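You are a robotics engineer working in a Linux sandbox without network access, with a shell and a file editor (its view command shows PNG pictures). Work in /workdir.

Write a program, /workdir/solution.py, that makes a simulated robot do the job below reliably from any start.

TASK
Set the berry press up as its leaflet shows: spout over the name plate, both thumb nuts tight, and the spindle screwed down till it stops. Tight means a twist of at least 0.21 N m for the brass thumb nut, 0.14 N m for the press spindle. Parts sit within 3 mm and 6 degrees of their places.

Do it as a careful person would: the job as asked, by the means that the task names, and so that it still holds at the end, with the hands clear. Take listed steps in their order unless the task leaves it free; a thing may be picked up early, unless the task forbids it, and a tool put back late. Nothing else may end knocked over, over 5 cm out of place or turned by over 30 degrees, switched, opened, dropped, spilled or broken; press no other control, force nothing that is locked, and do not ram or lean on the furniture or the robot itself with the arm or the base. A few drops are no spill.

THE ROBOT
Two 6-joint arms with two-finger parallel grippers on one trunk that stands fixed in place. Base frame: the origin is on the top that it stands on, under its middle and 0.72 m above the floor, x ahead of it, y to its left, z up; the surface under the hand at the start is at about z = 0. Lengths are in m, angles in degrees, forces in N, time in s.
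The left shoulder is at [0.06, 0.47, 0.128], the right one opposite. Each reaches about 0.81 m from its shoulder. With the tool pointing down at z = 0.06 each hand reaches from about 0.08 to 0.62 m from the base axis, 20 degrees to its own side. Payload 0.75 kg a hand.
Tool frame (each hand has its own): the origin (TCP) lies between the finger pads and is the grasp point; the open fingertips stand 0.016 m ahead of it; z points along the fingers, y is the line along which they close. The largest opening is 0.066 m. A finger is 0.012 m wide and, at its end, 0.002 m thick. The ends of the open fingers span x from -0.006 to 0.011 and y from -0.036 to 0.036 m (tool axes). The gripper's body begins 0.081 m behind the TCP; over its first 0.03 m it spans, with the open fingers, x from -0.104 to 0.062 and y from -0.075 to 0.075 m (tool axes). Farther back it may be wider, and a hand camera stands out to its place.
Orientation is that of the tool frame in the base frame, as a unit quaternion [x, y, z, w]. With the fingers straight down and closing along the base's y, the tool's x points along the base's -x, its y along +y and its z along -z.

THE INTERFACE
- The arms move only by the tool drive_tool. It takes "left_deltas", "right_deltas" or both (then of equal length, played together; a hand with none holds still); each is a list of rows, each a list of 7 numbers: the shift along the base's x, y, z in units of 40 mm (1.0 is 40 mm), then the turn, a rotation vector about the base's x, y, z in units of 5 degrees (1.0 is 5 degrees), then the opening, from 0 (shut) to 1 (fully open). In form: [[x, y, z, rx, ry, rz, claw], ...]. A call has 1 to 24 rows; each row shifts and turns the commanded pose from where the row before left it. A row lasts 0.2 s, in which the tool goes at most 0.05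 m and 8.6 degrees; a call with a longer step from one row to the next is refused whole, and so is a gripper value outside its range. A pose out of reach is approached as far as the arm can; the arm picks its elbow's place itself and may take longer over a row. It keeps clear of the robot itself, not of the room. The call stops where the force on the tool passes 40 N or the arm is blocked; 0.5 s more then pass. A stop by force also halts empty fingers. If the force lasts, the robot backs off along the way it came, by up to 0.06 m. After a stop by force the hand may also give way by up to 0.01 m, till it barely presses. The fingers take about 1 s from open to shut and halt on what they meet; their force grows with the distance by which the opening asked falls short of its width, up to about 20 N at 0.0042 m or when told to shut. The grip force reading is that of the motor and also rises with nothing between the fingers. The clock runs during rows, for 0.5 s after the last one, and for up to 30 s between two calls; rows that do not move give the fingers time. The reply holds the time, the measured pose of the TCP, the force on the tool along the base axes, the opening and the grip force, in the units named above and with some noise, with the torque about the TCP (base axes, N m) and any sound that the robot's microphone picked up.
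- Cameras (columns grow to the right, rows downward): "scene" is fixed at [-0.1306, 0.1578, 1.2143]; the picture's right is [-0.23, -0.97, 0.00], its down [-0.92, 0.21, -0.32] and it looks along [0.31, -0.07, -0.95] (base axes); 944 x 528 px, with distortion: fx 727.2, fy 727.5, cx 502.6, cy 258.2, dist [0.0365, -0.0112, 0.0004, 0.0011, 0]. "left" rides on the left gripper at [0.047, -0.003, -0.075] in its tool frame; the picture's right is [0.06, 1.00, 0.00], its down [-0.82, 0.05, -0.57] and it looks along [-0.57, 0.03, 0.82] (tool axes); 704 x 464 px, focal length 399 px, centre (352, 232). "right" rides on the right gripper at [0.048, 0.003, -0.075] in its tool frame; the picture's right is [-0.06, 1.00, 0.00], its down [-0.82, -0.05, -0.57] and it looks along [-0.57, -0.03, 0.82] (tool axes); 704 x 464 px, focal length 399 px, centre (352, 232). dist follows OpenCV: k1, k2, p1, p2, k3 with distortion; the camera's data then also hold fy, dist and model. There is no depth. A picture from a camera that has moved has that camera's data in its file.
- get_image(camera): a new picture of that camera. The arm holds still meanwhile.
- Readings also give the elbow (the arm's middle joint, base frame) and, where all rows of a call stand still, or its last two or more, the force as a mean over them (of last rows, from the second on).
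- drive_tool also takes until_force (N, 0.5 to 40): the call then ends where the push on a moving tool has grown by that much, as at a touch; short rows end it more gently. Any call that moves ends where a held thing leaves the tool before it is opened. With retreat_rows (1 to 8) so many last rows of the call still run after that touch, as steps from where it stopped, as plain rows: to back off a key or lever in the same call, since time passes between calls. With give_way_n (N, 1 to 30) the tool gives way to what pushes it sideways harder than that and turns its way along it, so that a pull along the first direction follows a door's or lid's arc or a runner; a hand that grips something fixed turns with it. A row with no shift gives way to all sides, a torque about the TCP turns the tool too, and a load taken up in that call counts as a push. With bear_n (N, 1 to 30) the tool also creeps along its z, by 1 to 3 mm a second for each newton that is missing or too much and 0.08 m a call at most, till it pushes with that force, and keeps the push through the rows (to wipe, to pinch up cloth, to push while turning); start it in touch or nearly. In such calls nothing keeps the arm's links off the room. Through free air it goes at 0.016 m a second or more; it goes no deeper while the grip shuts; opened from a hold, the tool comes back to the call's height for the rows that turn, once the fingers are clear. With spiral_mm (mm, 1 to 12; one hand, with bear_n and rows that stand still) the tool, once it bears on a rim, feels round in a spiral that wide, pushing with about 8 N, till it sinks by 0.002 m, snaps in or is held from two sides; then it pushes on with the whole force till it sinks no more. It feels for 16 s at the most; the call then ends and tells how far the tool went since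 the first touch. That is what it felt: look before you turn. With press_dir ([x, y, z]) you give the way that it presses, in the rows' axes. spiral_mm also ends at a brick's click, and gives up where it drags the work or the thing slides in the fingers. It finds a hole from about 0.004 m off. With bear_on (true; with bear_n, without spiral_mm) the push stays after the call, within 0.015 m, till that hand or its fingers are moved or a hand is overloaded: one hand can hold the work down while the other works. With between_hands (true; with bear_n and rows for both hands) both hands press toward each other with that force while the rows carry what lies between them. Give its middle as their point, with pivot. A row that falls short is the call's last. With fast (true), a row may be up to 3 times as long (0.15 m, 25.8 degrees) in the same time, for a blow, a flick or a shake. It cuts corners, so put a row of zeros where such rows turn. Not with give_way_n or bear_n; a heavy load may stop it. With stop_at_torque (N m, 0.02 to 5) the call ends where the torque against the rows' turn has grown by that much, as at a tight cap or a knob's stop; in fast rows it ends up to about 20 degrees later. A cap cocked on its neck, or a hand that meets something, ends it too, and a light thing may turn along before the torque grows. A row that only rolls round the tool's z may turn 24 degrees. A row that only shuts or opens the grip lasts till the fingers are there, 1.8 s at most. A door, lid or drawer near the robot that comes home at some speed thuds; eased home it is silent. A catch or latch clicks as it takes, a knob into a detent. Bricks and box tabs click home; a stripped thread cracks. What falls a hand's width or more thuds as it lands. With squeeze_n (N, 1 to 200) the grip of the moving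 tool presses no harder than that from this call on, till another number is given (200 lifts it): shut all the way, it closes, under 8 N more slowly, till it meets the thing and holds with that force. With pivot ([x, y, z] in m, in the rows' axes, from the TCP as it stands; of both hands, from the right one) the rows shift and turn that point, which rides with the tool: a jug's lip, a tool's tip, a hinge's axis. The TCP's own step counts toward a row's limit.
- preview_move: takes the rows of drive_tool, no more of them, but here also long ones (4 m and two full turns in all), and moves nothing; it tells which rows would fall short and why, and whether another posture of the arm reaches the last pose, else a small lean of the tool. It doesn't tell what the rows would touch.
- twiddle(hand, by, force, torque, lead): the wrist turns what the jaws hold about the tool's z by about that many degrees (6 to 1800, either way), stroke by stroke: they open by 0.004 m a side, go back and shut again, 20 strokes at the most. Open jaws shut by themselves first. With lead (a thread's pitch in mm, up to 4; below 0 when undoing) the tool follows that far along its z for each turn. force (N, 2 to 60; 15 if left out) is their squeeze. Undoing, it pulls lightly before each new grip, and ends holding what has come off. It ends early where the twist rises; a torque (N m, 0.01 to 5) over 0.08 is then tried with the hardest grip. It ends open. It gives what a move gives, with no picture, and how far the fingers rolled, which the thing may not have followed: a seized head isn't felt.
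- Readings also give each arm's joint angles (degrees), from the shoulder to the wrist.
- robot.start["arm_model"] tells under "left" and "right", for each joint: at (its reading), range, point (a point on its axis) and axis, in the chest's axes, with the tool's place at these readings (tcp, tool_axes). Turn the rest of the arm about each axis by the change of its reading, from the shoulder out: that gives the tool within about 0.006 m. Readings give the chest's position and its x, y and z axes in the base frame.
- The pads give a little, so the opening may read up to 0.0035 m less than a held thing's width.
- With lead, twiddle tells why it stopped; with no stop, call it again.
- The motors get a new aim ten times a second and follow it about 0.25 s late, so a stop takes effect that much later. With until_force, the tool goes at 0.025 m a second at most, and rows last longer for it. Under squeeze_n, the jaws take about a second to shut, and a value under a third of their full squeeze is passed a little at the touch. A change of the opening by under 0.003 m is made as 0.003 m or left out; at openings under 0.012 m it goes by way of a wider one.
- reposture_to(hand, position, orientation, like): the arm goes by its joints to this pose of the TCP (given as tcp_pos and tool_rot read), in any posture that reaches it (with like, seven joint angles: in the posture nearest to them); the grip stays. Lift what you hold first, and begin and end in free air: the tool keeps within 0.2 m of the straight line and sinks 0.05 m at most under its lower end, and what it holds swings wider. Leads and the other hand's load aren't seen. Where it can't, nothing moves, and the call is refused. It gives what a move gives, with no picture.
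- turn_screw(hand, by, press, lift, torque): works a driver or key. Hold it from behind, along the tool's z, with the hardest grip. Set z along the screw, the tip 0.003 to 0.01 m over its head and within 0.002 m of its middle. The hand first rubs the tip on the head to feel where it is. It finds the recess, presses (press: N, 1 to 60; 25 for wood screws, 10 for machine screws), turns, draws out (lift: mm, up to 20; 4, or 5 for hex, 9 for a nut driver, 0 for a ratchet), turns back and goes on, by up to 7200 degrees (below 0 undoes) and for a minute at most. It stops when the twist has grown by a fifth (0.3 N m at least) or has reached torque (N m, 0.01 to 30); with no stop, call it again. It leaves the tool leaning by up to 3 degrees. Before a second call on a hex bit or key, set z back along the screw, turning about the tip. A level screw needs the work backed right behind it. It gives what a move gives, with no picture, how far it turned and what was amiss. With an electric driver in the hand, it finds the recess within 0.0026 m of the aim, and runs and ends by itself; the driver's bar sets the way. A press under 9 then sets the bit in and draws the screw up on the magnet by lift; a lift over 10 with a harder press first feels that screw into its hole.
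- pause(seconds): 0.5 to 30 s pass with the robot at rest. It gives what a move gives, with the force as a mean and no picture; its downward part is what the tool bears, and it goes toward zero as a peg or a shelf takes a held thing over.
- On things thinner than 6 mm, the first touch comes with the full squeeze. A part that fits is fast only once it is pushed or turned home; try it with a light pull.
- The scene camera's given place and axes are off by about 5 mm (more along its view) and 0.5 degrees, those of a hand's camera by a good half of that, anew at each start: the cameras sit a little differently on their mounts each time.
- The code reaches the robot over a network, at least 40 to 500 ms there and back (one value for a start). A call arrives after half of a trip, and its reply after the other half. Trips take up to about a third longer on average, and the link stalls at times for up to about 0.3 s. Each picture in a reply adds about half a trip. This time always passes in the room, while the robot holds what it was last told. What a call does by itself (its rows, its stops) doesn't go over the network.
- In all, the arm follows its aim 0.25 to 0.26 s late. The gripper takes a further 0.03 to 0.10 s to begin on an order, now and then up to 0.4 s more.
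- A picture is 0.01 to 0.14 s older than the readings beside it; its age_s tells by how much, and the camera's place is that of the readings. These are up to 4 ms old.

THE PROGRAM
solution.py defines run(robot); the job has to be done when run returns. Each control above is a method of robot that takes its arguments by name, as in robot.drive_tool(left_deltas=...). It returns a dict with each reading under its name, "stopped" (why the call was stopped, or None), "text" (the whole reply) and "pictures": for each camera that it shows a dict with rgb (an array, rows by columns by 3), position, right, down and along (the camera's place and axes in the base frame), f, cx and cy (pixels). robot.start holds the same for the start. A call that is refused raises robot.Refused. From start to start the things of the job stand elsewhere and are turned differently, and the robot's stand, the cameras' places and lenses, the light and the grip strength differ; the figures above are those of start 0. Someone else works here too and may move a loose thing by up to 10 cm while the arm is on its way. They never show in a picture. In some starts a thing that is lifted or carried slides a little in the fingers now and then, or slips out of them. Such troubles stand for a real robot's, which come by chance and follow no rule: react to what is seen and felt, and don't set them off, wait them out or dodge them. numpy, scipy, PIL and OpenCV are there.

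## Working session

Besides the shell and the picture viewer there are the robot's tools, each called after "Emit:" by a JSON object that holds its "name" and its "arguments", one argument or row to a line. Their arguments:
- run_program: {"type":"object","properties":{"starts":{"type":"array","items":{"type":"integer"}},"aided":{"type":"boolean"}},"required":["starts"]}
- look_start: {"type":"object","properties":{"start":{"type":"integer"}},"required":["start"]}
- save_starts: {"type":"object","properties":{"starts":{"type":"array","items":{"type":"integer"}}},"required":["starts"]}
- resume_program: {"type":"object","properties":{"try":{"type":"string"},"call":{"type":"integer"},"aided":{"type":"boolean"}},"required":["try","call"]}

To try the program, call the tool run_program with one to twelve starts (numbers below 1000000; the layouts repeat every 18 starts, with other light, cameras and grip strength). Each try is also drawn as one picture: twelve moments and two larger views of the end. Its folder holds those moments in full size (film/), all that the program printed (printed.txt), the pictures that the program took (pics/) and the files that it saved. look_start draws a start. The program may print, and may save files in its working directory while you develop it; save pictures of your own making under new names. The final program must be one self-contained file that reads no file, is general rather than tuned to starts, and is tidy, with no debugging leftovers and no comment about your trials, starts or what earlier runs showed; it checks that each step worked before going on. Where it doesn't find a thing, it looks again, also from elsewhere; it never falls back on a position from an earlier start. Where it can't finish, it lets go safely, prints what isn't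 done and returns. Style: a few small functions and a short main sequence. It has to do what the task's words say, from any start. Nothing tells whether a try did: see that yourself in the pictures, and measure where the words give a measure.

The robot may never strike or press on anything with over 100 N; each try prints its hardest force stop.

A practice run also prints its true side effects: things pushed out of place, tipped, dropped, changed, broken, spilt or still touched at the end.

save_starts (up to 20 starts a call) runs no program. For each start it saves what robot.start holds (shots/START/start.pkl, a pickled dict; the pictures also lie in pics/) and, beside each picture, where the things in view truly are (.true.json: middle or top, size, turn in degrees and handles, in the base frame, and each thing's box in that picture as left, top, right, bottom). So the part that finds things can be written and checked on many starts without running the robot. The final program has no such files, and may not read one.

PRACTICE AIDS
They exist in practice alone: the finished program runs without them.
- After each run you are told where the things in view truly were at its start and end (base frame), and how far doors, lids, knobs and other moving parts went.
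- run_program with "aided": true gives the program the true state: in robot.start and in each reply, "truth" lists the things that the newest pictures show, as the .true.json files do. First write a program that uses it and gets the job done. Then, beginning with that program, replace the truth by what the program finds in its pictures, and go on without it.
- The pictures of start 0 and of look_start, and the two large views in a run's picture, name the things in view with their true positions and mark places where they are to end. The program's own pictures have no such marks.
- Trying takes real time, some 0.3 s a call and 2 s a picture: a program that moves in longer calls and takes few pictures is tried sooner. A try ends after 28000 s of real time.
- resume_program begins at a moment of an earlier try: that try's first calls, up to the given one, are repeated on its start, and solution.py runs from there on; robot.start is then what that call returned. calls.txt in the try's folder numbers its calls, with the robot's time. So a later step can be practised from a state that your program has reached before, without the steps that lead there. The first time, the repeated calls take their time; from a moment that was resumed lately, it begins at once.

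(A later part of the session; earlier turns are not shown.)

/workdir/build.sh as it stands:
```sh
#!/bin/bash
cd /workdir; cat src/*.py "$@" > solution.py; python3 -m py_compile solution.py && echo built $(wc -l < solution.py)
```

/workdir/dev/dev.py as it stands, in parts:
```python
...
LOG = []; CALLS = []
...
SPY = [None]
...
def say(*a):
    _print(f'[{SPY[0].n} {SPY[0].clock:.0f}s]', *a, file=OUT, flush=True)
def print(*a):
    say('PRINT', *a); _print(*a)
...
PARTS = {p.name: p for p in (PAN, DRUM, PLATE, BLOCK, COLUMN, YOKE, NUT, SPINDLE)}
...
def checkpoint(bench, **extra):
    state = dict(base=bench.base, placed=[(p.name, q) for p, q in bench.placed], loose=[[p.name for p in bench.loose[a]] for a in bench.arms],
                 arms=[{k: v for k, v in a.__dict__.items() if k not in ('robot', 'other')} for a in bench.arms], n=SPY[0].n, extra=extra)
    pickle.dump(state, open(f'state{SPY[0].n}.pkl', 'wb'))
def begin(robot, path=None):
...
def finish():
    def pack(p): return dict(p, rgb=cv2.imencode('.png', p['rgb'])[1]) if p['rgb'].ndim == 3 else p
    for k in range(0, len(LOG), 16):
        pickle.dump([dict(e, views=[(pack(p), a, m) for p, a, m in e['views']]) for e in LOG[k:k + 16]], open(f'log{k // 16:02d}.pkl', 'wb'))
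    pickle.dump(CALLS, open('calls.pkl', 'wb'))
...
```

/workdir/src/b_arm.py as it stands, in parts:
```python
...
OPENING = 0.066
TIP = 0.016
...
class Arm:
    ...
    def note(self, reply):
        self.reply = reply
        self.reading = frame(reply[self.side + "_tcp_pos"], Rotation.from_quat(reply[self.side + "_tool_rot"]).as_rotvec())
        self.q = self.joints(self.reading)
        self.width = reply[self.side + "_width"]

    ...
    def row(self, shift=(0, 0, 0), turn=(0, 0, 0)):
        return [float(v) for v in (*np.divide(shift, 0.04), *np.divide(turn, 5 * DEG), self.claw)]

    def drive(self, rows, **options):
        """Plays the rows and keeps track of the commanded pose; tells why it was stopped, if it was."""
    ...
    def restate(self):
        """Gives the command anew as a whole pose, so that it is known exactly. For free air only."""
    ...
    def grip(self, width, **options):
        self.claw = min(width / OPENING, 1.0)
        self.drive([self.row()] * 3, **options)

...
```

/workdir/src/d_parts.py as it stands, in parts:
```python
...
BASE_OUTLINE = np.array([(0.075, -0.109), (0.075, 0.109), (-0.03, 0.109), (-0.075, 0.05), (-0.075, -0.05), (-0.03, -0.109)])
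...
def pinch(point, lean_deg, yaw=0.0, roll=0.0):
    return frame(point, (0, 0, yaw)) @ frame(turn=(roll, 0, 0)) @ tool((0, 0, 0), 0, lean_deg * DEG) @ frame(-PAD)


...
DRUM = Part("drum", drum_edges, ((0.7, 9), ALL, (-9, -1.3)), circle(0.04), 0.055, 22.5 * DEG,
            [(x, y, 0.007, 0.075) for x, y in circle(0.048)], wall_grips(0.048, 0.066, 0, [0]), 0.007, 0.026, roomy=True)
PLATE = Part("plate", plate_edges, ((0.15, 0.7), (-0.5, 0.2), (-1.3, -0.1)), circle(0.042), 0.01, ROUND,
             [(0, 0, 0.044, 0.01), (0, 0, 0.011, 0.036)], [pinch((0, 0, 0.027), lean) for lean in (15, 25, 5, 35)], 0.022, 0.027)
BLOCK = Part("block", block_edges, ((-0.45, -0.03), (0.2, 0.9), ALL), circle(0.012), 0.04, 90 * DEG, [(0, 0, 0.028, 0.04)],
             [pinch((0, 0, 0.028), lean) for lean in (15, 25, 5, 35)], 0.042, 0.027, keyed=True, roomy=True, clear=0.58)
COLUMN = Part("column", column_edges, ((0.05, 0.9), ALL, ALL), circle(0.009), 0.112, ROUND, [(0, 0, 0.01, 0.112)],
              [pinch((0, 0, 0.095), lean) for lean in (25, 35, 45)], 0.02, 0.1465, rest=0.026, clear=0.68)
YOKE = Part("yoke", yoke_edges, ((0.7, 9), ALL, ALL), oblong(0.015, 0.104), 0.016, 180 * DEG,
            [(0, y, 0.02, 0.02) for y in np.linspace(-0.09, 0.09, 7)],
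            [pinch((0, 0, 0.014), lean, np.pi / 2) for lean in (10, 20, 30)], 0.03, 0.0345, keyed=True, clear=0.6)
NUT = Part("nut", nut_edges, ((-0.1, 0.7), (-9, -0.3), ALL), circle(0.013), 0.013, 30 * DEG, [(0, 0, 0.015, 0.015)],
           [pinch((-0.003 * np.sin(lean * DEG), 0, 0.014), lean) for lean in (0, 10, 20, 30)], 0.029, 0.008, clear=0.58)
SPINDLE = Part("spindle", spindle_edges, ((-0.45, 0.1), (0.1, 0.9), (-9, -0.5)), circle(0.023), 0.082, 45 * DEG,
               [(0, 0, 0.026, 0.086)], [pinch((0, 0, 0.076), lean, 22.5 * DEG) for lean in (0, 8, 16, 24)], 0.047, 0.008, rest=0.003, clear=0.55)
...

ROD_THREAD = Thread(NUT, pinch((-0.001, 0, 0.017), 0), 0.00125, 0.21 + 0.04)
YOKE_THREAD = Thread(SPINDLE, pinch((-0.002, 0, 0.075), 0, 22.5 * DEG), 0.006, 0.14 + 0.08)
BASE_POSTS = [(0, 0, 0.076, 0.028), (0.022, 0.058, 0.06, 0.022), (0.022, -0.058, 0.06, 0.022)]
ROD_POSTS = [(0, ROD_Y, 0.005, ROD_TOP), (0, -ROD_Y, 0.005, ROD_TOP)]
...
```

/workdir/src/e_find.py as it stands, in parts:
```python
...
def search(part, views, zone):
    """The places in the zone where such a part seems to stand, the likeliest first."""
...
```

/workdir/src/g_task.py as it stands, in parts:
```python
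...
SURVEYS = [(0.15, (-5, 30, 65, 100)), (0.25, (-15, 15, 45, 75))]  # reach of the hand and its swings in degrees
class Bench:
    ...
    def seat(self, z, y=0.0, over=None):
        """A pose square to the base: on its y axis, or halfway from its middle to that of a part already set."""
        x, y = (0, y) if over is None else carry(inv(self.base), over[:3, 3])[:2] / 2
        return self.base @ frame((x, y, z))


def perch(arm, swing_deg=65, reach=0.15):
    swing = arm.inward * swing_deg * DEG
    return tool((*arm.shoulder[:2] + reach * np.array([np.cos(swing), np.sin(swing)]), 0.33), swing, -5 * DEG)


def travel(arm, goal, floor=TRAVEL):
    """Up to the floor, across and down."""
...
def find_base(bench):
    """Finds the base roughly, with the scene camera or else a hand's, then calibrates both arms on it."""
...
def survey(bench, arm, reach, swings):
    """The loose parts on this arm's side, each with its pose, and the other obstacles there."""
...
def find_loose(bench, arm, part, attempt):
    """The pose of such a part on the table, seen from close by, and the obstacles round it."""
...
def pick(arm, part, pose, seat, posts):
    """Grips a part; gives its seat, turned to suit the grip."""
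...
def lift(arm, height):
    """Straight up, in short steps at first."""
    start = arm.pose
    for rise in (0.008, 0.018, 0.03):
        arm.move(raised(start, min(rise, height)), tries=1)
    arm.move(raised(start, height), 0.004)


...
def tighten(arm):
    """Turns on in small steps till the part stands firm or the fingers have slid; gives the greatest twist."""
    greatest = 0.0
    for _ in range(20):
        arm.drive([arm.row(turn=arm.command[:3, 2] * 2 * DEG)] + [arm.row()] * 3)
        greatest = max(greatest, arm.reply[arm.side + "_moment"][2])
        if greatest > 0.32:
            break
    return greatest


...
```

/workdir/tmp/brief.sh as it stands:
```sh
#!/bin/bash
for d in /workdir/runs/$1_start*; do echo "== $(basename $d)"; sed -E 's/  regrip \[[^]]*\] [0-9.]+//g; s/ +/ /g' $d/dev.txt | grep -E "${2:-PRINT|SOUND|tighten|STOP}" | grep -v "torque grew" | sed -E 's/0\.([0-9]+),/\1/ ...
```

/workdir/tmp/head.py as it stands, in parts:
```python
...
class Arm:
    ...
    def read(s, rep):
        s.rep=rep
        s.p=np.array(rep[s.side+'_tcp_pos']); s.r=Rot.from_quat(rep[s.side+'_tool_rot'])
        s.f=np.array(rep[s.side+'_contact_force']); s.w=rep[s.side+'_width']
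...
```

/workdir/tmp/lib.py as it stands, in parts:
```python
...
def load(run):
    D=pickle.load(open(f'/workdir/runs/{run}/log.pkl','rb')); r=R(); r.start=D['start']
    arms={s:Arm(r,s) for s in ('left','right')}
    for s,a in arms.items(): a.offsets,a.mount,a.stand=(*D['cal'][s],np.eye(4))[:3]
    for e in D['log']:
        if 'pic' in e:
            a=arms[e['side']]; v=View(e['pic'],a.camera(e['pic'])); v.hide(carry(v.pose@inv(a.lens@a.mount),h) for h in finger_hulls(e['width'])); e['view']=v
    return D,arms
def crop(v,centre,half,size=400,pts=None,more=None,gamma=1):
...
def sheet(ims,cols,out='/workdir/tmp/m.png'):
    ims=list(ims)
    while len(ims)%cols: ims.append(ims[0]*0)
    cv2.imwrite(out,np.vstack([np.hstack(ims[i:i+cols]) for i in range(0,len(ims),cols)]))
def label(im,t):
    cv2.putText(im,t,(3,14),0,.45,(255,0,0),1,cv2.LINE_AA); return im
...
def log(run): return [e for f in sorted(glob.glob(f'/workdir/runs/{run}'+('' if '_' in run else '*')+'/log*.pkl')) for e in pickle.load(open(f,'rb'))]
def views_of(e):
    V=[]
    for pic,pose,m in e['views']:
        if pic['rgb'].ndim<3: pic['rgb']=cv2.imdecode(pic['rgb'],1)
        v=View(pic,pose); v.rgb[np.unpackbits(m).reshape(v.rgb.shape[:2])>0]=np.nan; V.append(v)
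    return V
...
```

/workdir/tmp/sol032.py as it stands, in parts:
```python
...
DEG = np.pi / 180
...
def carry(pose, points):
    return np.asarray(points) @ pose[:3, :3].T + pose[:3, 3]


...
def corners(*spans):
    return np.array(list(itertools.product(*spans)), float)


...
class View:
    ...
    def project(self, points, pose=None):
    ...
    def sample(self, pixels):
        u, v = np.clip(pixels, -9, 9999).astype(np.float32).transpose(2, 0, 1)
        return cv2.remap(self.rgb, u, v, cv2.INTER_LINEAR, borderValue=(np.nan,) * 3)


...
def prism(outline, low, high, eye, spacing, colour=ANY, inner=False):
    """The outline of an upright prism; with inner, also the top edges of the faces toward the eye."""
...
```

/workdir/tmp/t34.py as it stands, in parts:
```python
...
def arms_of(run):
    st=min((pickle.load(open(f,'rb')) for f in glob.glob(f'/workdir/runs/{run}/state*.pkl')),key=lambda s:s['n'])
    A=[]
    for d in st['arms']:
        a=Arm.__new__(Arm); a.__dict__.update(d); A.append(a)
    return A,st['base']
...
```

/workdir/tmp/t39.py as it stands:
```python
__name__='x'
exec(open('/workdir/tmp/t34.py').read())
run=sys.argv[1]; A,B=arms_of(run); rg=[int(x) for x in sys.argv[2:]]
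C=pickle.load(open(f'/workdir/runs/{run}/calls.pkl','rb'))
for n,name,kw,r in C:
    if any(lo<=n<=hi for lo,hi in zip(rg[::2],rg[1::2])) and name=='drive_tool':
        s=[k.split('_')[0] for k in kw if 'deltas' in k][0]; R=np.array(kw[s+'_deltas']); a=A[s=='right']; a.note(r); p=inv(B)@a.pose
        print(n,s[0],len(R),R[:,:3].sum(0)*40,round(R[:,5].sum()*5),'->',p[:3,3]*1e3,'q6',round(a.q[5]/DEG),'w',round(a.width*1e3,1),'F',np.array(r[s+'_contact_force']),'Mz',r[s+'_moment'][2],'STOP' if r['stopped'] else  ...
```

```bash
cd /workdir
python3 - <<'EOF'
import re
p='/workdir/src/g_task.py'; s=open(p).read()
s=s.replace("""    for _ in range(20):
        arm.drive([arm.row(turn=arm.command[:3, 2] * 2 * DEG)]""","""    for _ in range(32):
        arm.drive([arm.row(turn=arm.command[:3, 2] * 1.2 * DEG)]""")
open(p,'w').write(s)
p='/workdir/src/d_parts.py'; s=open(p).read()
s=s.replace("0.21 + 0.04","0.21 + 0.03")
open(p,'w').write(s)
EOF
cp -r src src_036
cat > dev/drop.py <<'EOF'
def run(robot):
    bench, _ = begin(robot)
    rng = np.random.default_rng(int(abs(robot.start['pictures']['scene']['position'][0]) * 1e5))
    try:
        find_base(bench)
        for arm, parts in ((bench.right, (NUT, YOKE, COLUMN, SPINDLE, NUT, COLUMN)), (bench.left, (BLOCK, PLATE, DRUM))):
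            for part in parts:
                try:
                    arm.restate()
                    pose, posts = find_loose(bench, arm, part, 0)
                    pick(arm, part, pose, bench.seat(0.1), posts)
                    h = rng.uniform(0.035, 0.15)
                    lift(arm, h)
                    arm.grip(arm.width + 0.008); arm.grip(OPENING)
                    say('DROPPED', part.name, round(h, 3))
                except Trouble as t:
                    say('TROUBLE', t)
                travel(arm, perch(arm))
            for k in (0, 1):
                T = {}
                look = arm.look
                def spy():
                    v = look()
                    for t in SPY[0].truth: T[t['name'], tuple(np.round(t['centre'], 2))] = t
                    return v
                arm.look = spy; survey(bench, arm, *SURVEYS[k]); del arm.look
                LOG[-1]['truth'] = list(T.values()); LOG[-1]['side'] = arm.side
                if k: say('TRUTH', *[f"{t['name'].split()[-1]} {t['centre']} tilt {t['tilt']};" for t in T.values() if t['name'].split()[-1] in PARTS])
            travel(arm, perch(arm))
        checkpoint(bench)
    finally:
        finish()
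EOF
./build.sh dev/dev.py dev/drop.py
```

```text
built 1350
```

Emit:
{"name": "run_program", "arguments": {
  "starts": [1,3,8,12,15,20],
  "aided": true
}}

```text
start 1: the program ran to its end; ended at 604 s after 319 calls; force stops 0; side effects: none; picture: runs/039_start1/film.png
truly, at the start (base frame, m): juice pan middle [0.144, 0.212, 0.013], turned -98.0 degrees; slatted press drum middle [0.252, 0.371, 0.038], turned -83.0 degrees; pressing plate middle [0.357, 0.347, 0.018], turned -117.0 degrees; pressure block middle [0.385, 0.245, 0.02], turned -47.0 degrees; red yoke middle [0.182, -0.282, 0.012], turned -66.0 degrees; oak column middle [0.406, -0.228, 0.082], turned -91.0 degrees; oak column middle [0.404, -0.288, 0.082], turned -91.0 degrees; press spindle middle [0.403, -0.373, 0.047], turned -91.0 degrees; brass thumb nut middle [0.393, -0.126, 0.008], turned -78.0 degrees; brass thumb nut middle [0.309, -0.164, 0.008], turned -92.0 degrees; spindle holder middle [0.404, -0.303, 0.023], turned -91.0 degrees; carousel leaflet middle [0.586, -0.371, 0.133], turned 97.0 degrees
truly, at the end (base frame, m): juice pan middle [0.144, 0.212, 0.013], turned -98.0 degrees; slatted press drum middle [0.232, 0.474, 0.038], turned -93.0 degrees; pressing plate middle [0.358, 0.349, 0.018], turned -119.0 degrees; pressure block middle [0.385, 0.261, 0.021], turned -84.0 degrees; red yoke middle [0.182, -0.282, 0.012], turned -66.0 degrees; oak column middle [0.405, -0.23, 0.082], turned -91.0 degrees; oak column middle [0.404, -0.29, 0.082], turned -90.0 degrees; press spindle middle [0.401, -0.374, 0.047], turned -93.0 degrees; brass thumb nut middle [0.393, -0.128, 0.008], turned -78.0 degrees; brass thumb nut middle [0.424,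 -0.164, 0.008], turned -78.0 degrees; spindle holder middle [0.403, -0.305, 0.023], turned -91.0 degrees

start 3: the program ran to its end; ended at 595 s after 328 calls; force stops 0; side effects: none; picture: runs/039_start3/film.png
truly, at the start (base frame, m): juice pan middle [0.131, 0.238, 0.013], turned -80.0 degrees; slatted press drum middle [0.228, 0.396, 0.038], turned -100.0 degrees; pressing plate middle [0.37, 0.37, 0.018], turned -100.0 degrees; pressure block middle [0.326, 0.144, 0.02], turned -109.0 degrees; red yoke middle [0.119, -0.186, 0.012], turned -95.0 degrees; oak column middle [0.32, -0.279, 0.082], turned -85.0 degrees; oak column middle [0.325, -0.339, 0.082], turned -85.0 degrees; press spindle middle [0.332, -0.424, 0.047], turned -85.0 degrees; brass thumb nut middle [0.266, -0.16, 0.008], turned -116.0 degrees; brass thumb nut middle [0.204, -0.233, 0.008], turned -59.0 degrees; spindle holder middle [0.327, -0.354, 0.023], turned -85.0 degrees; carousel leaflet middle [0.489, -0.429, 0.133], turned 88.0 degrees; press leaflet middle [0.533, 0.404, 0.133], turned -92.0 degrees
truly, at the end (base frame, m): juice pan middle [0.131, 0.238, 0.013], turned -80.0 degrees; slatted press drum middle [0.231, 0.413, 0.038], turned -105.0 degrees; pressing plate middle [0.369, 0.368, 0.018], turned -99.0 degrees; pressure block middle [0.324, 0.145, 0.02], turned -109.0 degrees; red yoke middle [0.117, -0.186, 0.012], turned -97.0 degrees; oak column middle [0.319, -0.28, 0.082], turned -76.0 degrees; oak column middle [0.324, -0.34, 0.082], turned -85.0 degrees; press spindle middle [0.332, -0.424, 0.047], turned -85.0 degrees; brass thumb nut middle [0.168, -0.121, 0.008], turned 8.0 degrees; brass thumb nut middle [0.204,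 -0.233, 0.008], turned -59.0 degrees; spindle holder middle [0.326, -0.354, 0.023], turned -85.0 degrees

start 8: the program ran to its end; ended at 530 s after 311 calls; force stops 0; side effects: bp nut1 was dropped, not set down; bp spindle was dropped, not set down; picture: runs/039_start8/film.png
truly, at the start (base frame, m): juice pan middle [0.149, 0.177, 0.013], turned -126.0 degrees; slatted press drum middle [0.279, 0.394, 0.038], turned -112.0 degrees; pressing plate middle [0.4, 0.315, 0.018], turned -95.0 degrees; pressure block middle [0.359, 0.107, 0.02], turned -65.0 degrees; red yoke middle [0.119, -0.133, 0.012], turned -61.0 degrees; oak column middle [0.31, -0.303, 0.082], turned -98.0 degrees; oak column middle [0.302, -0.363, 0.082], turned -98.0 degrees; press spindle middle [0.291, -0.447, 0.047], turned -98.0 degrees; brass thumb nut middle [0.24, -0.199, 0.008], turned -71.0 degrees; brass thumb nut middle [0.215, -0.273, 0.008], turned -88.0 degrees; spindle holder middle [0.3, -0.378, 0.023], turned -98.0 degrees; carousel leaflet middle [0.471, -0.463, 0.133], turned 83.0 degrees
truly, at the end (base frame, m): juice pan middle [0.149, 0.177, 0.013], turned -126.0 degrees; slatted press drum middle [0.286, 0.409, 0.038], turned -110.0 degrees; pressing plate middle [0.399, 0.321, 0.018], turned -92.0 degrees; pressure block middle [0.378, 0.11, 0.02], turned -24.0 degrees; red yoke middle [0.032, -0.174, 0.012], turned -60.0 degrees; oak column middle [0.31, -0.303, 0.082], turned -91.0 degrees; oak column middle [0.302, -0.363, 0.082], turned -98.0 degrees; press spindle middle [0.332, -0.451, 0.029], turned -67.0 degrees; brass thumb nut middle [0.24, -0.199, 0.008], turned -71.0 degrees; brass thumb nut middle [0.213, -0.274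, 0.008], turned -75.0 degrees; spindle holder middle [0.3, -0.377, 0.023], turned -98.0 degrees

start 12: the program ran to its end; ended at 491 s after 320 calls; force stops 0; side effects: none; picture: runs/039_start12/film.png
truly, at the start (base frame, m): juice pan middle [0.107, 0.227, 0.013], turned -105.0 degrees; slatted press drum middle [0.234, 0.434, 0.038], turned -72.0 degrees; pressing plate middle [0.372, 0.339, 0.018], turned -87.0 degrees; pressure block middle [0.37, 0.22, 0.02], turned -45.0 degrees; red yoke middle [0.121, -0.177, 0.012], turned -94.0 degrees; oak column middle [0.366, -0.192, 0.082], turned -86.0 degrees; oak column middle [0.37, -0.252, 0.082], turned -86.0 degrees; press spindle middle [0.377, -0.337, 0.047], turned -86.0 degrees; brass thumb nut middle [0.296, -0.234, 0.008], turned -72.0 degrees; brass thumb nut middle [0.28, -0.178, 0.008], turned -72.0 degrees; spindle holder middle [0.371, -0.267, 0.023], turned -86.0 degrees; carousel leaflet middle [0.535, -0.402, 0.133], turned 92.0 degrees
truly, at the end (base frame, m): juice pan middle [0.107, 0.227, 0.013], turned -105.0 degrees; slatted press drum middle [0.251, 0.452, 0.038], turned -72.0 degrees; pressing plate middle [0.37, 0.339, 0.018], turned -83.0 degrees; pressure block middle [0.368, 0.218, 0.02], turned -45.0 degrees; red yoke middle [0.113, -0.177, 0.012], turned -90.0 degrees; oak column middle [0.365, -0.193, 0.082], turned -85.0 degrees; oak column middle [0.37, -0.253, 0.082], turned -86.0 degrees; press spindle middle [0.376, -0.338, 0.047], turned -85.0 degrees; brass thumb nut middle [0.293, -0.231, 0.008], turned -80.0 degrees; brass thumb nut middle [0.28, -0.178, 0.008], turned -72.0 degrees; spindle holder middle [0.371, -0.268,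 0.023], turned -86.0 degrees

start 15: the program ran to its end; ended at 599 s after 319 calls; force stops 0; side effects: none; picture: runs/039_start15/film.png
truly, at the start (base frame, m): juice pan middle [0.125, 0.211, 0.013], turned -128.0 degrees; slatted press drum middle [0.277, 0.366, 0.038], turned -110.0 degrees; pressing plate middle [0.377, 0.256, 0.018], turned -105.0 degrees; pressure block middle [0.396, 0.085, 0.02], turned -89.0 degrees; red yoke middle [0.006, -0.25, 0.012], turned -108.0 degrees; oak column middle [0.26, -0.24, 0.082], turned -116.0 degrees; oak column middle [0.234, -0.295, 0.082], turned -116.0 degrees; press spindle middle [0.197, -0.371, 0.047], turned -116.0 degrees; brass thumb nut middle [0.142, -0.176, 0.008], turned -66.0 degrees; brass thumb nut middle [0.113, -0.291, 0.008], turned -105.0 degrees; press leaflet middle [0.563, 0.322, 0.133], turned -103.0 degrees; spindle holder middle [0.227, -0.308, 0.023], turned -116.0 degrees; carousel leaflet middle [0.362, -0.494, 0.133], turned 77.0 degrees; sheep turntable middle [0.585, -0.318, 0.084], turned 77.0 degrees
truly, at the end (base frame, m): juice pan middle [0.125, 0.211, 0.013], turned -128.0 degrees; slatted press drum middle [0.321, 0.354, 0.038], turned -105.0 degrees; pressing plate middle [0.373, 0.262, 0.018], turned -104.0 degrees; pressure block middle [0.39, 0.106, 0.02], turned -99.0 degrees; red yoke middle [0.01, -0.251, 0.012], turned -104.0 degrees; oak column middle [0.259, -0.241, 0.082], turned -104.0 degrees; oak column middle [0.232, -0.295, 0.082], turned -115.0 degrees; press spindle middle [0.195, -0.368, 0.047], turned -115.0 degrees; brass thumb nut middle [0.143, -0.173, 0.008], turned -69.0 degrees; brass thumb nut middle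 [0.113, -0.291, 0.008], turned -105.0 degrees; spindle holder middle [0.227, -0.308, 0.023], turned -115.0 degrees; carousel leaflet middle [0.362, -0.494, 0.133], turned 77.0 degrees

start 20: the program ran to its end; ended at 495 s after 312 calls; force stops 1, the hardest at 40 N; side effects: none; picture: runs/039_start20/film.png
truly, at the start (base frame, m): juice pan middle [0.177, 0.124, 0.013], turned -126.0 degrees; slatted press drum middle [0.301, 0.391, 0.038], turned -73.0 degrees; pressing plate middle [0.444, 0.274, 0.018], turned -105.0 degrees; pressure block middle [0.413, 0.131, 0.02], turned -51.0 degrees; red yoke middle [0.113, -0.181, 0.012], turned -118.0 degrees; oak column middle [0.32, -0.255, 0.082], turned -97.0 degrees; oak column middle [0.313, -0.315, 0.082], turned -97.0 degrees; press spindle middle [0.303, -0.399, 0.047], turned -97.0 degrees; brass thumb nut middle [0.214, -0.256, 0.008], turned -72.0 degrees; brass thumb nut middle [0.174, -0.354, 0.008], turned -91.0 degrees; spindle holder middle [0.311, -0.33, 0.023], turned -97.0 degrees; press leaflet middle [0.615, 0.313, 0.133], turned -100.0 degrees; carousel leaflet middle [0.463, -0.487, 0.133], turned 80.0 degrees
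truly, at the end (base frame, m): juice pan middle [0.177, 0.124, 0.013], turned -126.0 degrees; slatted press drum middle [0.302, 0.399, 0.038], turned -78.0 degrees; pressing plate middle [0.447, 0.28, 0.018], turned -105.0 degrees; pressure block middle [0.413, 0.131, 0.02], turned -51.0 degrees; red yoke middle [0.094, -0.166, 0.012], turned -98.0 degrees; oak column middle [0.32, -0.255, 0.082], turned -84.0 degrees; oak column middle [0.313, -0.315, 0.082], turned -97.0 degrees; press spindle middle [0.303, -0.399, 0.047], turned -95.0 degrees; brass thumb nut middle [0.214, -0.256, 0.008], turned -72.0 degrees; brass thumb nut middle [0.139, -0.335, 0.008], turned -138.0 degrees; spindle holder middle [0.311, -0.33, 0.023], turned -97.0 degrees
```

```bash
cd /workdir; tmp/brief.sh 039 "DROPPED|TROUBLE|STOP" 110 | sed -E 's/\[[0-9]+ [0-9]+s\] //; s/DROPPED //' | tr '\n' ';' | sed 's/==/\n/g'; echo; grep -h TRUTH runs/039*/dev.txt | tr ';' '\n' | grep -v "tilt 0$" | grep tilt | cut -c1-100; grep -B6 -A3 STOP runs/039_start20/dev.txt | cut -c1-220
```

```text
 039_start1;nut 0.094;yoke 0.079;column 0.127;spindle 0.038;nut 0.136;column 0.13;block 0.082;plate 0.05;drum 0.089;
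 039_start12;nut 0.062;yoke 0.079;column 0.132;spindle 0.093;nut 0.078;column 0.048;block 0.082;plate 0.129;drum 0.122;
 039_start15;nut 0.124;yoke 0.05;column 0.103;spindle 0.134;nut 0.043;column 0.127;block 0.111;plate 0.085;drum 0.11;
 039_start20;STOP drive_tool stopped in row 2 (right hand): the force on the tool passed its limit at 40 N (the r;TROUBLE the right arm was stopped: stopped in row 2 (right hand): the force on the tool passed its l;yoke 0.149;column 0.07;spindle 0.071;nut 0.099;column 0.147;TROUBLE the block is no longer where it was seen;plate 0.113;drum 0.04;
 039_start3;STOP drive_tool stopped in row 6 (right hand): the held thing left the tool; ;TROUBLE the right arm was stopped: stopped in row 6 (right hand): the held thing left the tool; ;yoke 0.141;column 0.05;spindle 0.061;nut 0.117;column 0.065;block 0.143;plate 0.117;drum 0.097;
 039_start8;nut 0.107;TROUBLE the yoke is not under the hand;column 0.111;spindle 0.103;nut 0.12;column 0.12;block 0.124;plate 0.066;drum 0.076;
 nut [0.424, -0.164, 0.008] tilt 180
 block [0.385, 0.261, 0.021] tilt 90
 nut [0.424, -0.164, 0.008] tilt 180
 spindle [0.195, -0.368, 0.047] tilt 8
 spindle [0.195, -0.368, 0.047] tilt 8
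 nut [0.139, -0.335, 0.008] tilt 180
 nut [0.139, -0.335, 0.008] tilt 180
 nut [0.168, -0.121, 0.008] tilt 180
 nut [0.168, -0.121, 0.008] tilt 180
 spindle [0.332, -0.451, 0.029] tilt 55
 spindle [0.332, -0.451, 0.029] tilt 55
[39 65s] calib [268.9 -29.1   0.    0.    0.  -10.8] [array([-0.9, -0. , -0.2,  0.1, -2.4, -4.1]), array([-2. , -0. ,  0.3,  3.4,  1.8,  0.2])]
[48 83s] survey column:(318 -258 0.68 0.95),(310 -318 0.46 0.94),(303 -272 0.40 0.46) yoke:(112 -181 0.86 0.97) nut:(171 -355 0.93 0.94),(212 -258 0.92 0.90),(116 -179 0.54 0.76) spindle:(300 -402 0.58 0.88)
[51 92s] close [-0.3 -0.6 -1.8  0.   0.   7.5] 0.8
[51 92s] plan nut 0.03 tilt 0 yaws 41 49
[54 95s] pre-grasp [-0.5 -0.1  0.5 -0.1  0.2  2.3] 0.84
[61 103s] STOP drive_tool stopped in row 2 (right hand): the force on the tool passed its limit at 40 N (the readings are from after the
[61 103s] TROUBLE the right arm was stopped: stopped in row 2 (right hand): the force on the tool passed its limit at 40 N (the readings are from after the stop); the commanded pose is now the measured one
[72 120s] survey column:(318 -258 0.69 0.96),(310 -317 0.53 0.95),(307 -274 0.42 0.54) yoke:(112 -181 0.87 0.96) nut:(171 -355 0.95 0.95),(212 -258 0.90 0.88),(109 -172 0.56 0.73) spindle:(301 -402 0.60 0.92)
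[75 130s] close [-0.5  1.2  0.  -0.1 -0.1 -0.1] 0.91
```

```bash
cd /workdir; cat tmp/t34.py; cat tmp/t25.py; python3 tmp/t39.py 039_start20 52 63 2>&1 | cut -c1-170; python3 tmp/t25.py 039_start20 56 61 | cut -c1-250
```

```text
exec(open('/workdir/tmp/lib.py').read())
np.set_printoptions(precision=1)
def arms_of(run):
    st=min((pickle.load(open(f,'rb')) for f in glob.glob(f'/workdir/runs/{run}/state*.pkl')),key=lambda s:s['n'])
    A=[]
    for d in st['arms']:
        a=Arm.__new__(Arm); a.__dict__.update(d); A.append(a)
    return A,st['base']
def raw(A,v):
    return min((a.camera(v.picture) for a in A),key=lambda c:norm(c-v.pose))
if __name__=='__main__':
  for run in sys.argv[2:]:
    A,base=arms_of(run)
    for e in log(run):
        if e['tag']!='gauge' or e['part'] not in sys.argv[1]: continue
        V=views_of(e); t=e['pose'][:3,3]; out=[]
        for v in V:
            c=raw(A,v); d=carry(inv(v.pose),t)-carry(inv(c),t); out.append(str(d[:2]*1e3))
        print(run[-7:],e['n'],e['part'],mm(inv(base)@e['pose'])[:5],*out)
exec(open('/workdir/tmp/lib.py').read())
np.set_printoptions(precision=1)
run,lo,hi=sys.argv[1],int(sys.argv[2]),int(sys.argv[3])
C=pickle.load(open(f'/workdir/runs/{run}/calls.pkl','rb'))
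for n,name,kw,r in C:
    if lo<=n<=hi and name=='drive_tool':
        s=[k.split('_')[0] for k in kw if 'deltas' in k][0]; R=np.array(kw[s+'_deltas'])
        print(n,len(R),'rows',R[:,:3].sum(0)*40,R[:,3:6].sum(0)*5,'->',np.array(r[s+'_tcp_pos'])*1e3,r[s+'_joint angles'],r[s+'_width'],'STOP' if r['stopped'] else '')
52 r 5 [42.8 50.   1.9] -5 -> [ -34.4 -335.4  100.3] q6 6 w 66.1 F [-2.1 -1.6 -0.8] Mz 0.01 
53 r 3 [ -3.3  -3.5 -48.8] 1 -> [ -33.4 -333.2   60.3] q6 6 w 66.1 F [ 1.1 -0.4  1.4] Mz -0.02 
55 r 3 [0. 0. 0.] 0 -> [ -33.4 -333.2   59.5] q6 7 w 47.1 F [-0.4  0.6  2.1] Mz 0.02 
56 r 2 [ -3.6  -2.4 -20.6] 3 -> [ -36.7 -336.6   39.5] q6 4 w 47.1 F [-0.4  1.   1.4] Mz 0.01 
57 r 2 [5.  3.5 3.1] 1 -> [ -35.5 -337.1   38.6] q6 3 w 47.1 F [-2.2 -1.4 -0.7] Mz -0.04 
58 r 2 [-0.3  1.1  0.9] -1 -> [ -35.4 -336.3   39.1] q6 3 w 47.1 F [-3.  -2.3 -1.2] Mz 0.04 
59 r 2 [ -4.1  -4.8 -28. ] 1 -> [ -35.4 -339.5   16.7] q6 4 w 47.1 F [-0.8  0.2  3. ] Mz -0.01 
60 r 2 [4.1 6.8 1.4] 0 -> [ -35.5 -339.3   14.8] q6 4 w 46.7 F [ -9.  -12.9  20.8] Mz 0.16 
61 r 2 [1.3 2.5 0.8] 0 -> [ -35.8 -339.1   15. ] q6 3 w 46.7 F [-1.5  0.5  8.1] Mz 0.0 STOP
62 r 10 [  2.4  -0.8 200.4] -2 -> [ -36.4 -336.7  211.9] q6 3 w 47.1 F [-1.1 -1.3 -2.5] Mz -0.01 
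63 r 7 [-48.5  21.3 117.1] 20 -> [ -85.7 -328.6  331.9] q6 0 w 47.1 F [-0.6 -1.9 -4.2] Mz 0.02 
56 2 rows [ -3.6  -2.4 -20.6] [-0.3  0.5  3. ] -> [ 176.5 -347.5   40.5] [49.4, -24.7, 0.0, 152.9, -3.3, 50.6, 3.7] 0.0471 
57 2 rows [5.  3.5 3.1] [ 0.2 -0.8  0.5] -> [ 177.5 -348.1   39.7] [49.2, -24.6, 0.0, 153.0, -3.5, 50.3, 2.9] 0.0471 
58 2 rows [-0.3  1.1  0.9] [ 0.1  0.3 -1. ] -> [ 177.8 -347.4   40.1] [49.2, -24.6, 0.0, 152.9, -3.4, 50.3, 3.3] 0.0471 
59 2 rows [ -4.1  -4.8 -28. ] [-0.6  0.4  0.5] -> [ 176.5 -350.    17.6] [49.0, -20.4, 0.0, 155.6, -3.8, 43.7, 3.5] 0.0471 
60 2 rows [4.1 6.8 1.4] [ 0.8 -0.2 -0.4] -> [ 176.4 -349.8   15.7] [49.0, -19.8, 0.0, 155.6, -3.8, 43.2, 3.5] 0.0467 
61 2 rows [1.3 2.5 0.8] [ 0.3 -0.  -0.2] -> [ 176.2 -349.6   15.8] [48.9, -19.5, 0.0, 155.4, -3.6, 43.5, 3.3] 0.0467 STOP
```

```bash
cd /workdir && cat > tmp/t42.py <<'EOF'
__name__='x'
exec(open('/workdir/tmp/t34.py').read())
for f in sorted(glob.glob('/workdir/runs/'+sys.argv[1]+'*/calls.pkl')):
    run=f.split('/')[-2]; A,B=arms_of(run); out=[]; cur=None; big=[]
    for n,name,kw,r in pickle.load(open(f,'rb')):
        if name!='drive_tool': continue
        s=[k.split('_')[0] for k in kw if 'deltas' in k][0]; a=A[s=='right']; a.note(r)
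        tip=carry(a.pose,corners((-.0012,.0087),(-a.width/2,a.width/2),[TIP]))[:,2].min(); F=norm(r[s+'_contact_force'])
        if F>17: big.append('%d:%.0f@%.0f'%(n,F,tip*1e3))
        if tip<.012:
            cur=[n,min(tip,cur[1]) if cur else tip,max(F,cur[2]) if cur else F,norm((a.pose[:3,3]-a.shoulder)[:2]),a.width]
        elif cur: out.append('%.1f/%.0fN/r%.0f'%(cur[1]*1e3,cur[2],cur[3]*100)); cur=None
    print(run,*out,'|',*big)
EOF
python3 tmp/t42.py '03[5689]'
```

```text
035_start27 6.6/2N/r32 0.8/7N/r24 -1.1/5N/r19 -1.2/5N/r39 |
035_start40 4.6/2N/r30 -0.6/6N/r33 -1.3/4N/r21 -1.1/12N/r36 | 589:17@164
036_start28 1.6/3N/r33 11.7/2N/r53 -0.5/6N/r35 9.7/3N/r20 0.0/17N/r45 | 925:20@219
036_start29 5.1/5N/r37 -0.2/6N/r26 -1.7/4N/r18 -0.9/3N/r25 | 350:17@106 351:18@103 422:18@136 423:19@123 424:22@113 425:22@106 426:22@103 427:20@103
036_start31 4.7/6N/r35 10.8/5N/r49 -0.2/7N/r24 -1.7/4N/r27 -1.4/13N/r39 -1.2/8N/r39 |
036_start33 7.9/9N/r33 1.9/6N/r23 -0.3/3N/r30 1.1/7N/r19 | 440:18@105
036_start34 6.1/3N/r35 0.2/7N/r27 -1.8/4N/r27 0.1/15N/r30 |
036_start35 3.8/4N/r36 11.9/2N/r34 0.4/9N/r29 -0.9/7N/r39 0.8/4N/r26 | 260:18@21 261:22@21 262:28@21 263:23@21
036_start42 5.9/6N/r34 -0.5/7N/r25 -1.5/6N/r28 -1.3/9N/r36 |
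036_start43 3.5/5N/r33 11.5/5N/r42 1.0/9N/r31 -1.8/3N/r22 -1.6/4N/r32 |
038_start0 4.1/3N/r34 0.1/7N/r20 -1.0/4N/r33 -2.0/3N/r38 |
038_start14 5.4/3N/r36 -0.2/5N/r26 -0.1/13N/r25 -0.5/15N/r35 |
039_start1 -0.8/3N/r48 0.9/6N/r23 -0.4/7N/r40 10.8/5N/r39 |
039_start12 -1.8/8N/r33 -0.3/6N/r30 -2.5/4N/r33 11.8/2N/r40 11.6/1N/r34 |
039_start15 -2.8/6N/r30 -1.3/6N/r23 -2.3/33N/r31 11.6/3N/r51 | 164:33@-2
039_start20 -1.3/26N/r16 0.4/6N/r29 -0.8/6N/r16 | 60:26@-1
039_start3 -0.3/11N/r37 -0.7/7N/r29 -0.7/23N/r36 | 173:18@-1 174:23@-1 175:20@-1 176:17@-1
039_start8 -0.3/10N/r25 -0.1/15N/r25 11.4/2N/r47 |
```

```bash
cd /workdir && awk '/^\[2[4-7][0-9] /' runs/036_start35/dev.txt | cut -c1-200; python3 tmp/t39.py 036_start35 256 266 2>&1 | cut -c1-170;  awk '/^\[4[0-3][0-9] /' runs/036_start29/dev.txt | cut -c1-200; python3 tmp/t39.py 036_start29 419 430 2>&1 | cut -c1-170; cat tmp/lib.py tmp/shown.py
```

```text
[242 360s] PLACED plate [  1.   -1.4  78.9   1.   -0.6 -45.2] []
[251 372s] survey block:(365 74 0.60 0.92),(-124 -156 0.59 0.57),(-107 -66 0.50 0.60)
[254 379s] close [ 0.4 -1.6 -1.4 -0.   0.   0.9] 0.88
[254 379s] plan block 1.33 tilt 15 yaws -119 -4
[257 386s] pre-grasp [-0.4  0.5 -0.2 -0.1  0.1 -0. ] 0.89
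[264 394s] gripped 0.041
[275 413s] gauge block moved [ 0.7 -0.1  8.4  1.  -1.5 -0.5] at [  1.1  -0.7 200.7   0.9  -1.4  -0.4] 0.85
256 l 6 [   1.4    1.  -100.3] 1 -> [103.2  95.9  72.3] q6 77 w 65.5 F [ 0.7 -0.8  1.4] Mz 0.01 
258 l 3 [0. 0. 0.] 0 -> [102.8  96.   70.7] q6 77 w 59.7 F [-2.4  1.9  0.2] Mz 0.05 
259 l 2 [  1.    0.1 -16.1] 0 -> [104.   95.3  57. ] q6 78 w 59.7 F [ 0.2 -0.4  1.1] Mz 0.0 
260 l 2 [  0.2   1.2 -24.9] 0 -> [104.4  95.3  38.8] q6 79 w 60.5 F [ 0.1  3.4 17.3] Mz -0.22 
261 l 2 [-0.9  1.1 -6.9] 0 -> [104.4  95.5  38.8] q6 78 w 60.5 F [-1.6  5.2 21. ] Mz -0.13 
262 l 2 [-0.7  0.8 -6.3] 0 -> [104.6  95.5  39. ] q6 78 w 60.8 F [-3.2  4.5 27.2] Mz -0.08 
263 l 2 [ 1.9 -2.5  4.9] -1 -> [104.3  95.2  39.1] q6 79 w 60.5 F [-6.9 10.4 19.5] Mz -0.01 
264 l 3 [0. 0. 0.] 0 -> [103.6  96.5  31. ] q6 79 w 41.0 F [-5.   5.7 12.8] Mz -0.06 
265 l 2 [ 4.2 -2.3 31.7] 0 -> [105.   97.1  33.5] q6 79 w 41.0 F [-0.2  1.1 -2.2] Mz 0.01 
266 l 2 [-2.1 -0.3 15.8] 1 -> [103.5  97.2  46.7] q6 79 w 41.0 F [-1.1  0.1 -3. ] Mz 0.02 
[400 749s] gauge column moved [ 0.3  1.8  2.7  1.2  1.1 -0. ] at [  0.7 -88.2 194.7   0.5   1.7  44.6] 0.92
[407 760s] gauge column moved [ 0.2 -0.2 -0.4 -0.7 -0.5 -0. ] at [ -0.4 -86.7 188.9  -0.5  -0.8  44.8] 0.92
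[427 789s] lower (-0.3 0.7 158.6) (0.1 0.2 150.1) (-0.1 0.3 149.1) (0.8 0.8 142.3) (0.0 1.1 141.4) (-0.1 0.7 134.7) (0.4 0.8 129.4) (-0.4 0.8 119.6) (-0.4 0.8 107.0) (1.0 0.1 93.6) (0.7 0.1 80.3) (1.4
[432 796s] gauge column moved [-0.4 -1.5  1.8 -0.3  0.5 -0.1] at [ -0.5 -88.5  23.9  -0.2   0.3  44.6] 0.89
419 r 2 [ -0.8  -1.1 -14.2] 0 -> [ -1.5 -90.2 188.9] q6 74 w 18.4 F [-0.8  8.1  5.3] Mz -0.02 
420 r 2 [ -0.6  -1.2 -14.1] 0 -> [ -1.5 -89.8 176.9] q6 76 w 18.4 F [ 2.5 10.7  5.5] Mz -0.08 
421 r 2 [ -2.3  -0.8 -14. ] 0 -> [ -1.4 -89.5 164.6] q6 80 w 18.4 F [ 3.8 12.1  6.7] Mz -0.03 
422 r 2 [  0.9  -2.8 -14. ] 0 -> [ -1.8 -90.  153.2] q6 83 w 18.6 F [ 3.7 16.5  7.2] Mz -0.06 
423 r 2 [ -0.2  -1.7 -13.8] 0 -> [ -2.1 -90.2 140.2] q6 86 w 18.6 F [ 2.9 17.3  7.7] Mz -0.06 
424 r 2 [  0.   -1.6 -11.7] 0 -> [ -2.6 -90.6 130.6] q6 90 w 18.6 F [ 3.8 20.   8.6] Mz -0.09 
425 r 2 [ 0.7 -1.1 -6.9] 0 -> [ -2.6 -90.6 124. ] q6 90 w 18.6 F [ 4.9 19.9  8.9] Mz -0.09 
426 r 2 [ 0.6 -1.1 -3.5] 0 -> [ -2.7 -90.8 120.6] q6 92 w 18.6 F [-4.  13.8 16.9] Mz -0.08 
427 r 1 [-0.7  2.2  7.5] 0 -> [ -2.8 -90.8 120.7] q6 92 w 18.6 F [ 4.4 18.8  5.9] Mz 0.13 
428 l 5 [  3.1   3.1 -62. ] 0 -> [-146.4  -15.   216.1] q6 -51 w 65.9 F [-0.9 -6.8  1.2] Mz 0.02 
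430 l 17 [162.6  55.8 -18.2] -66 -> [  2.   75.  213.8] q6 54 w 65.9 F [-3.3  4.3 -1.6] Mz 0.02 
import sys,pickle,time; sys.path.insert(0,'/workdir')
import glob; exec("".join(open(f).read() for f in sorted(glob.glob("/workdir/src/*.py"))))
np.set_printoptions(precision=4, suppress=True, linewidth=200)
class R: pass
def load(run):
    D=pickle.load(open(f'/workdir/runs/{run}/log.pkl','rb')); r=R(); r.start=D['start']
    arms={s:Arm(r,s) for s in ('left','right')}
    for s,a in arms.items(): a.offsets,a.mount,a.stand=(*D['cal'][s],np.eye(4))[:3]
    for e in D['log']:
        if 'pic' in e:
            a=arms[e['side']]; v=View(e['pic'],a.camera(e['pic'])); v.hide(carry(v.pose@inv(a.lens@a.mount),h) for h in finger_hulls(e['width'])); e['view']=v
    return D,arms
def crop(v,centre,half,size=400,pts=None,more=None,gamma=1):
    u=v.project(np.array(centre,float)); d=norm(np.array(centre)-v.pose[:3,3]); h=half/d*v.picture['f']; k=size/(2*h)
    sg=-1 if v.picture['rgb'].shape[1]==704 else 1
    M=np.array([[sg*k,0,size/2-sg*k*u[0]],[0,sg*k,size/2-sg*k*u[1]]])
    im=cv2.warpAffine(np.ascontiguousarray(v.picture['rgb'][...,::-1]),M,(size,size),flags=cv2.INTER_CUBIC)
    if gamma!=1: im=(255*(im/255.)**gamma).astype(np.uint8)
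    if pts is not None:
        for q in v.project(pts): cv2.circle(im,tuple((16*(M@np.r_[q,1])).round().astype(int)),16,(255,0,255),-1,shift=4)
    if more is not None:
        for q in more: cv2.circle(im,tuple((16*(M@np.r_[q,1])).round().astype(int)),16,(255,255,0),-1,shift=4)
    return im
def sheet(ims,cols,out='/workdir/tmp/m.png'):
    ims=list(ims)
    while len(ims)%cols: ims.append(ims[0]*0)
    cv2.imwrite(out,np.vstack([np.hstack(ims[i:i+cols]) for i in range(0,len(ims),cols)]))
def label(im,t):
    cv2.putText(im,t,(3,14),0,.45,(255,0,0),1,cv2.LINE_AA); return im
PARTS={p.name:p for p in (PAN,DRUM,PLATE,BLOCK,COLUMN,YOKE,NUT,SPINDLE)}
def log(run): return [e for f in sorted(glob.glob(f'/workdir/runs/{run}'+('' if '_' in run else '*')+'/log*.pkl')) for e in pickle.load(open(f,'rb'))]
def views_of(e):
    V=[]
    for pic,pose,m in e['views']:
        if pic['rgb'].ndim<3: pic['rgb']=cv2.imdecode(pic['rgb'],1)
        v=View(pic,pose); v.rgb[np.unpackbits(m).reshape(v.rgb.shape[:2])>0]=np.nan; V.append(v)
    return V
def mm(pose):
    t=twist(pose); return np.r_[t[:3]*1e3,t[3:]/DEG].round(1)
def shown(e,half=.1,size=460,mid=None):
    ims=[]; part=PARTS[e['part']]
    for v in views_of(e):
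        P=carry(e['pose'],part.edges(carry(inv(e['pose']),v.pose[:3,3]))[:,:3]); more=None
        if 'base' in e: more=v.project(carry(e['base'],base_edges(carry(inv(e['base']),v.pose[:3,3]))[:,:3]))
        c=carry(e['pose'],(0,0,part.face_z/2 if mid is None else mid))
        w=View(dict(v.picture,rgb=np.where(np.isnan(v.rgb),v.picture['rgb']*.6+[60,0,0],v.picture['rgb']).astype(np.uint8)),v.pose)
        ims.append(label(crop(w,c,half,size,P,more),f"{e['tag']} {e['n']}"))
    return ims
exec(open('/workdir/tmp/lib.py').read())
# shown.py run half size cols mid call...
L={e['n']:e for e in log(sys.argv[1])}
sheet([im for i in sys.argv[6:] for im in shown(L[int(i)],float(sys.argv[2]),int(sys.argv[3]),float(sys.argv[5]))],int(sys.argv[4]))
```

```bash
cd /workdir && python3 - <<'EOF'
p='/workdir/src/d_parts.py'; s=open(p).read()
s=s.replace("[pinch((0, 0, 0.014), lean, np.pi / 2) for","[pinch((0, 0, 0.0165), lean, np.pi / 2) for")
s=s.replace("pinch((-0.003 * np.sin(lean * DEG), 0, 0.014), lean)","pinch((-0.005 * np.sin(lean * DEG), 0, 0.017), lean)")
s=s.replace("BASE_POSTS = [(0, 0, 0.076, 0.028), (0.022, 0.058, 0.06, 0.022), (0.022, -0.058, 0.06, 0.022)]",
"""BASE_POSTS = [(0, 0, 0.072, 0.028)] + [(x, y, 0.004, 0.022) for x, y in prism(BASE_OUTLINE, 0, 0, (0, 0), 0.008)[:, :2]]""")
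open(p,'w').write(s)
EOF
cat > tmp/t43.py <<'EOF'
exec(open('/workdir/tmp/lib.py').read())
ims=[]
for run in ('039_start1','039_start3','039_start20','039_start8'):
    for e in [e for e in log(run) if 'truth' in e][::1]:
        V=views_of(e)
        for t in e['truth']:
            if t['tilt']>20 and t['name'].split()[-1] in PARTS:
                c=np.array(t['centre']); ok=[v for v in V if np.isfinite(v.sample(v.project(c[None,None]))).all()]
                ok=sorted(ok,key=lambda v:norm(v.project(c)-(352,232)))[:2]
                ims+=[label(crop(v,c,.04 if 'nut' in t['name'] else .07,240),run[-3:]) for v in ok]
                print(run,t['name'],[(np.round(q[:2,3]-c[:2],3),round(float(s),2),round(float(k),2)) for q,s,k in e['found'][t['name'].split()[-1]]])
sheet(ims,6)
EOF
python3 tmp/t43.py && python3 - <<'EOF'
import glob,numpy as np,re,collections,pickle
ev=collections.defaultdict(list)
for f in glob.glob('/workdir/runs/03[5689]*/dev.txt'):
    L=open(f).read().replace('  regrip','\n').split('\n'); part=None
    for i,l in enumerate(L):
        m=re.search(r'plan (\w+)',l)
        if m:
            part=m[1]; c=re.search(r'close .* (\d\.\d+)$',L[i-1])
            if c: ev[part,'close'].append(float(c[1]))
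        m=re.search(r'pre-grasp .* (\d\.\d+)$',l.strip())
        if m: ev[part,'pre'].append(float(m[1]))
for k,v in ev.items(): print(k,len(v),np.sort(v)[:6],np.median(v))
EOF
```

```text
039_start1 brass thumb nut [(array([-0.004, -0.001]), 0.87, 0.91), (array([-0.031,  0.042]), 0.85, 0.91), (array([-0.24 , -0.114]), 0.56, 0.72)]
039_start1 brass thumb nut [(array([-0.032,  0.041]), 0.93, 0.9), (array([-0.002,  0.004]), 0.89, 0.88), (array([-0.244, -0.119]), 0.52, 0.71)]
039_start1 pressure block [(array([-0.505, -0.247]), 0.51, 0.67), (array([0.022, 0.047]), 0.49, 0.59), (array([0.022, 0.073]), 0.49, 0.58), (array([0.015, 0.102]), 0.46, 0.5), (array([0.001, 0.255]), 0.43, 0.5), (array([0.004, 0.183]), 0.43, 0.46)]Traceback (most recent call last):
  File "/workdir/tmp/t43.py", line 11, in <module>
    print(run,t['name'],[(np.round(q[:2,3]-c[:2],3),round(float(s),2),round(float(k),2)) for q,s,k in e['found'][t['name'].split()[-1]]])
                                                                                                      ~~~~~~~~~~^^^^^^^^^^^^^^^^^^^^^^^
KeyError: 'nut'
```

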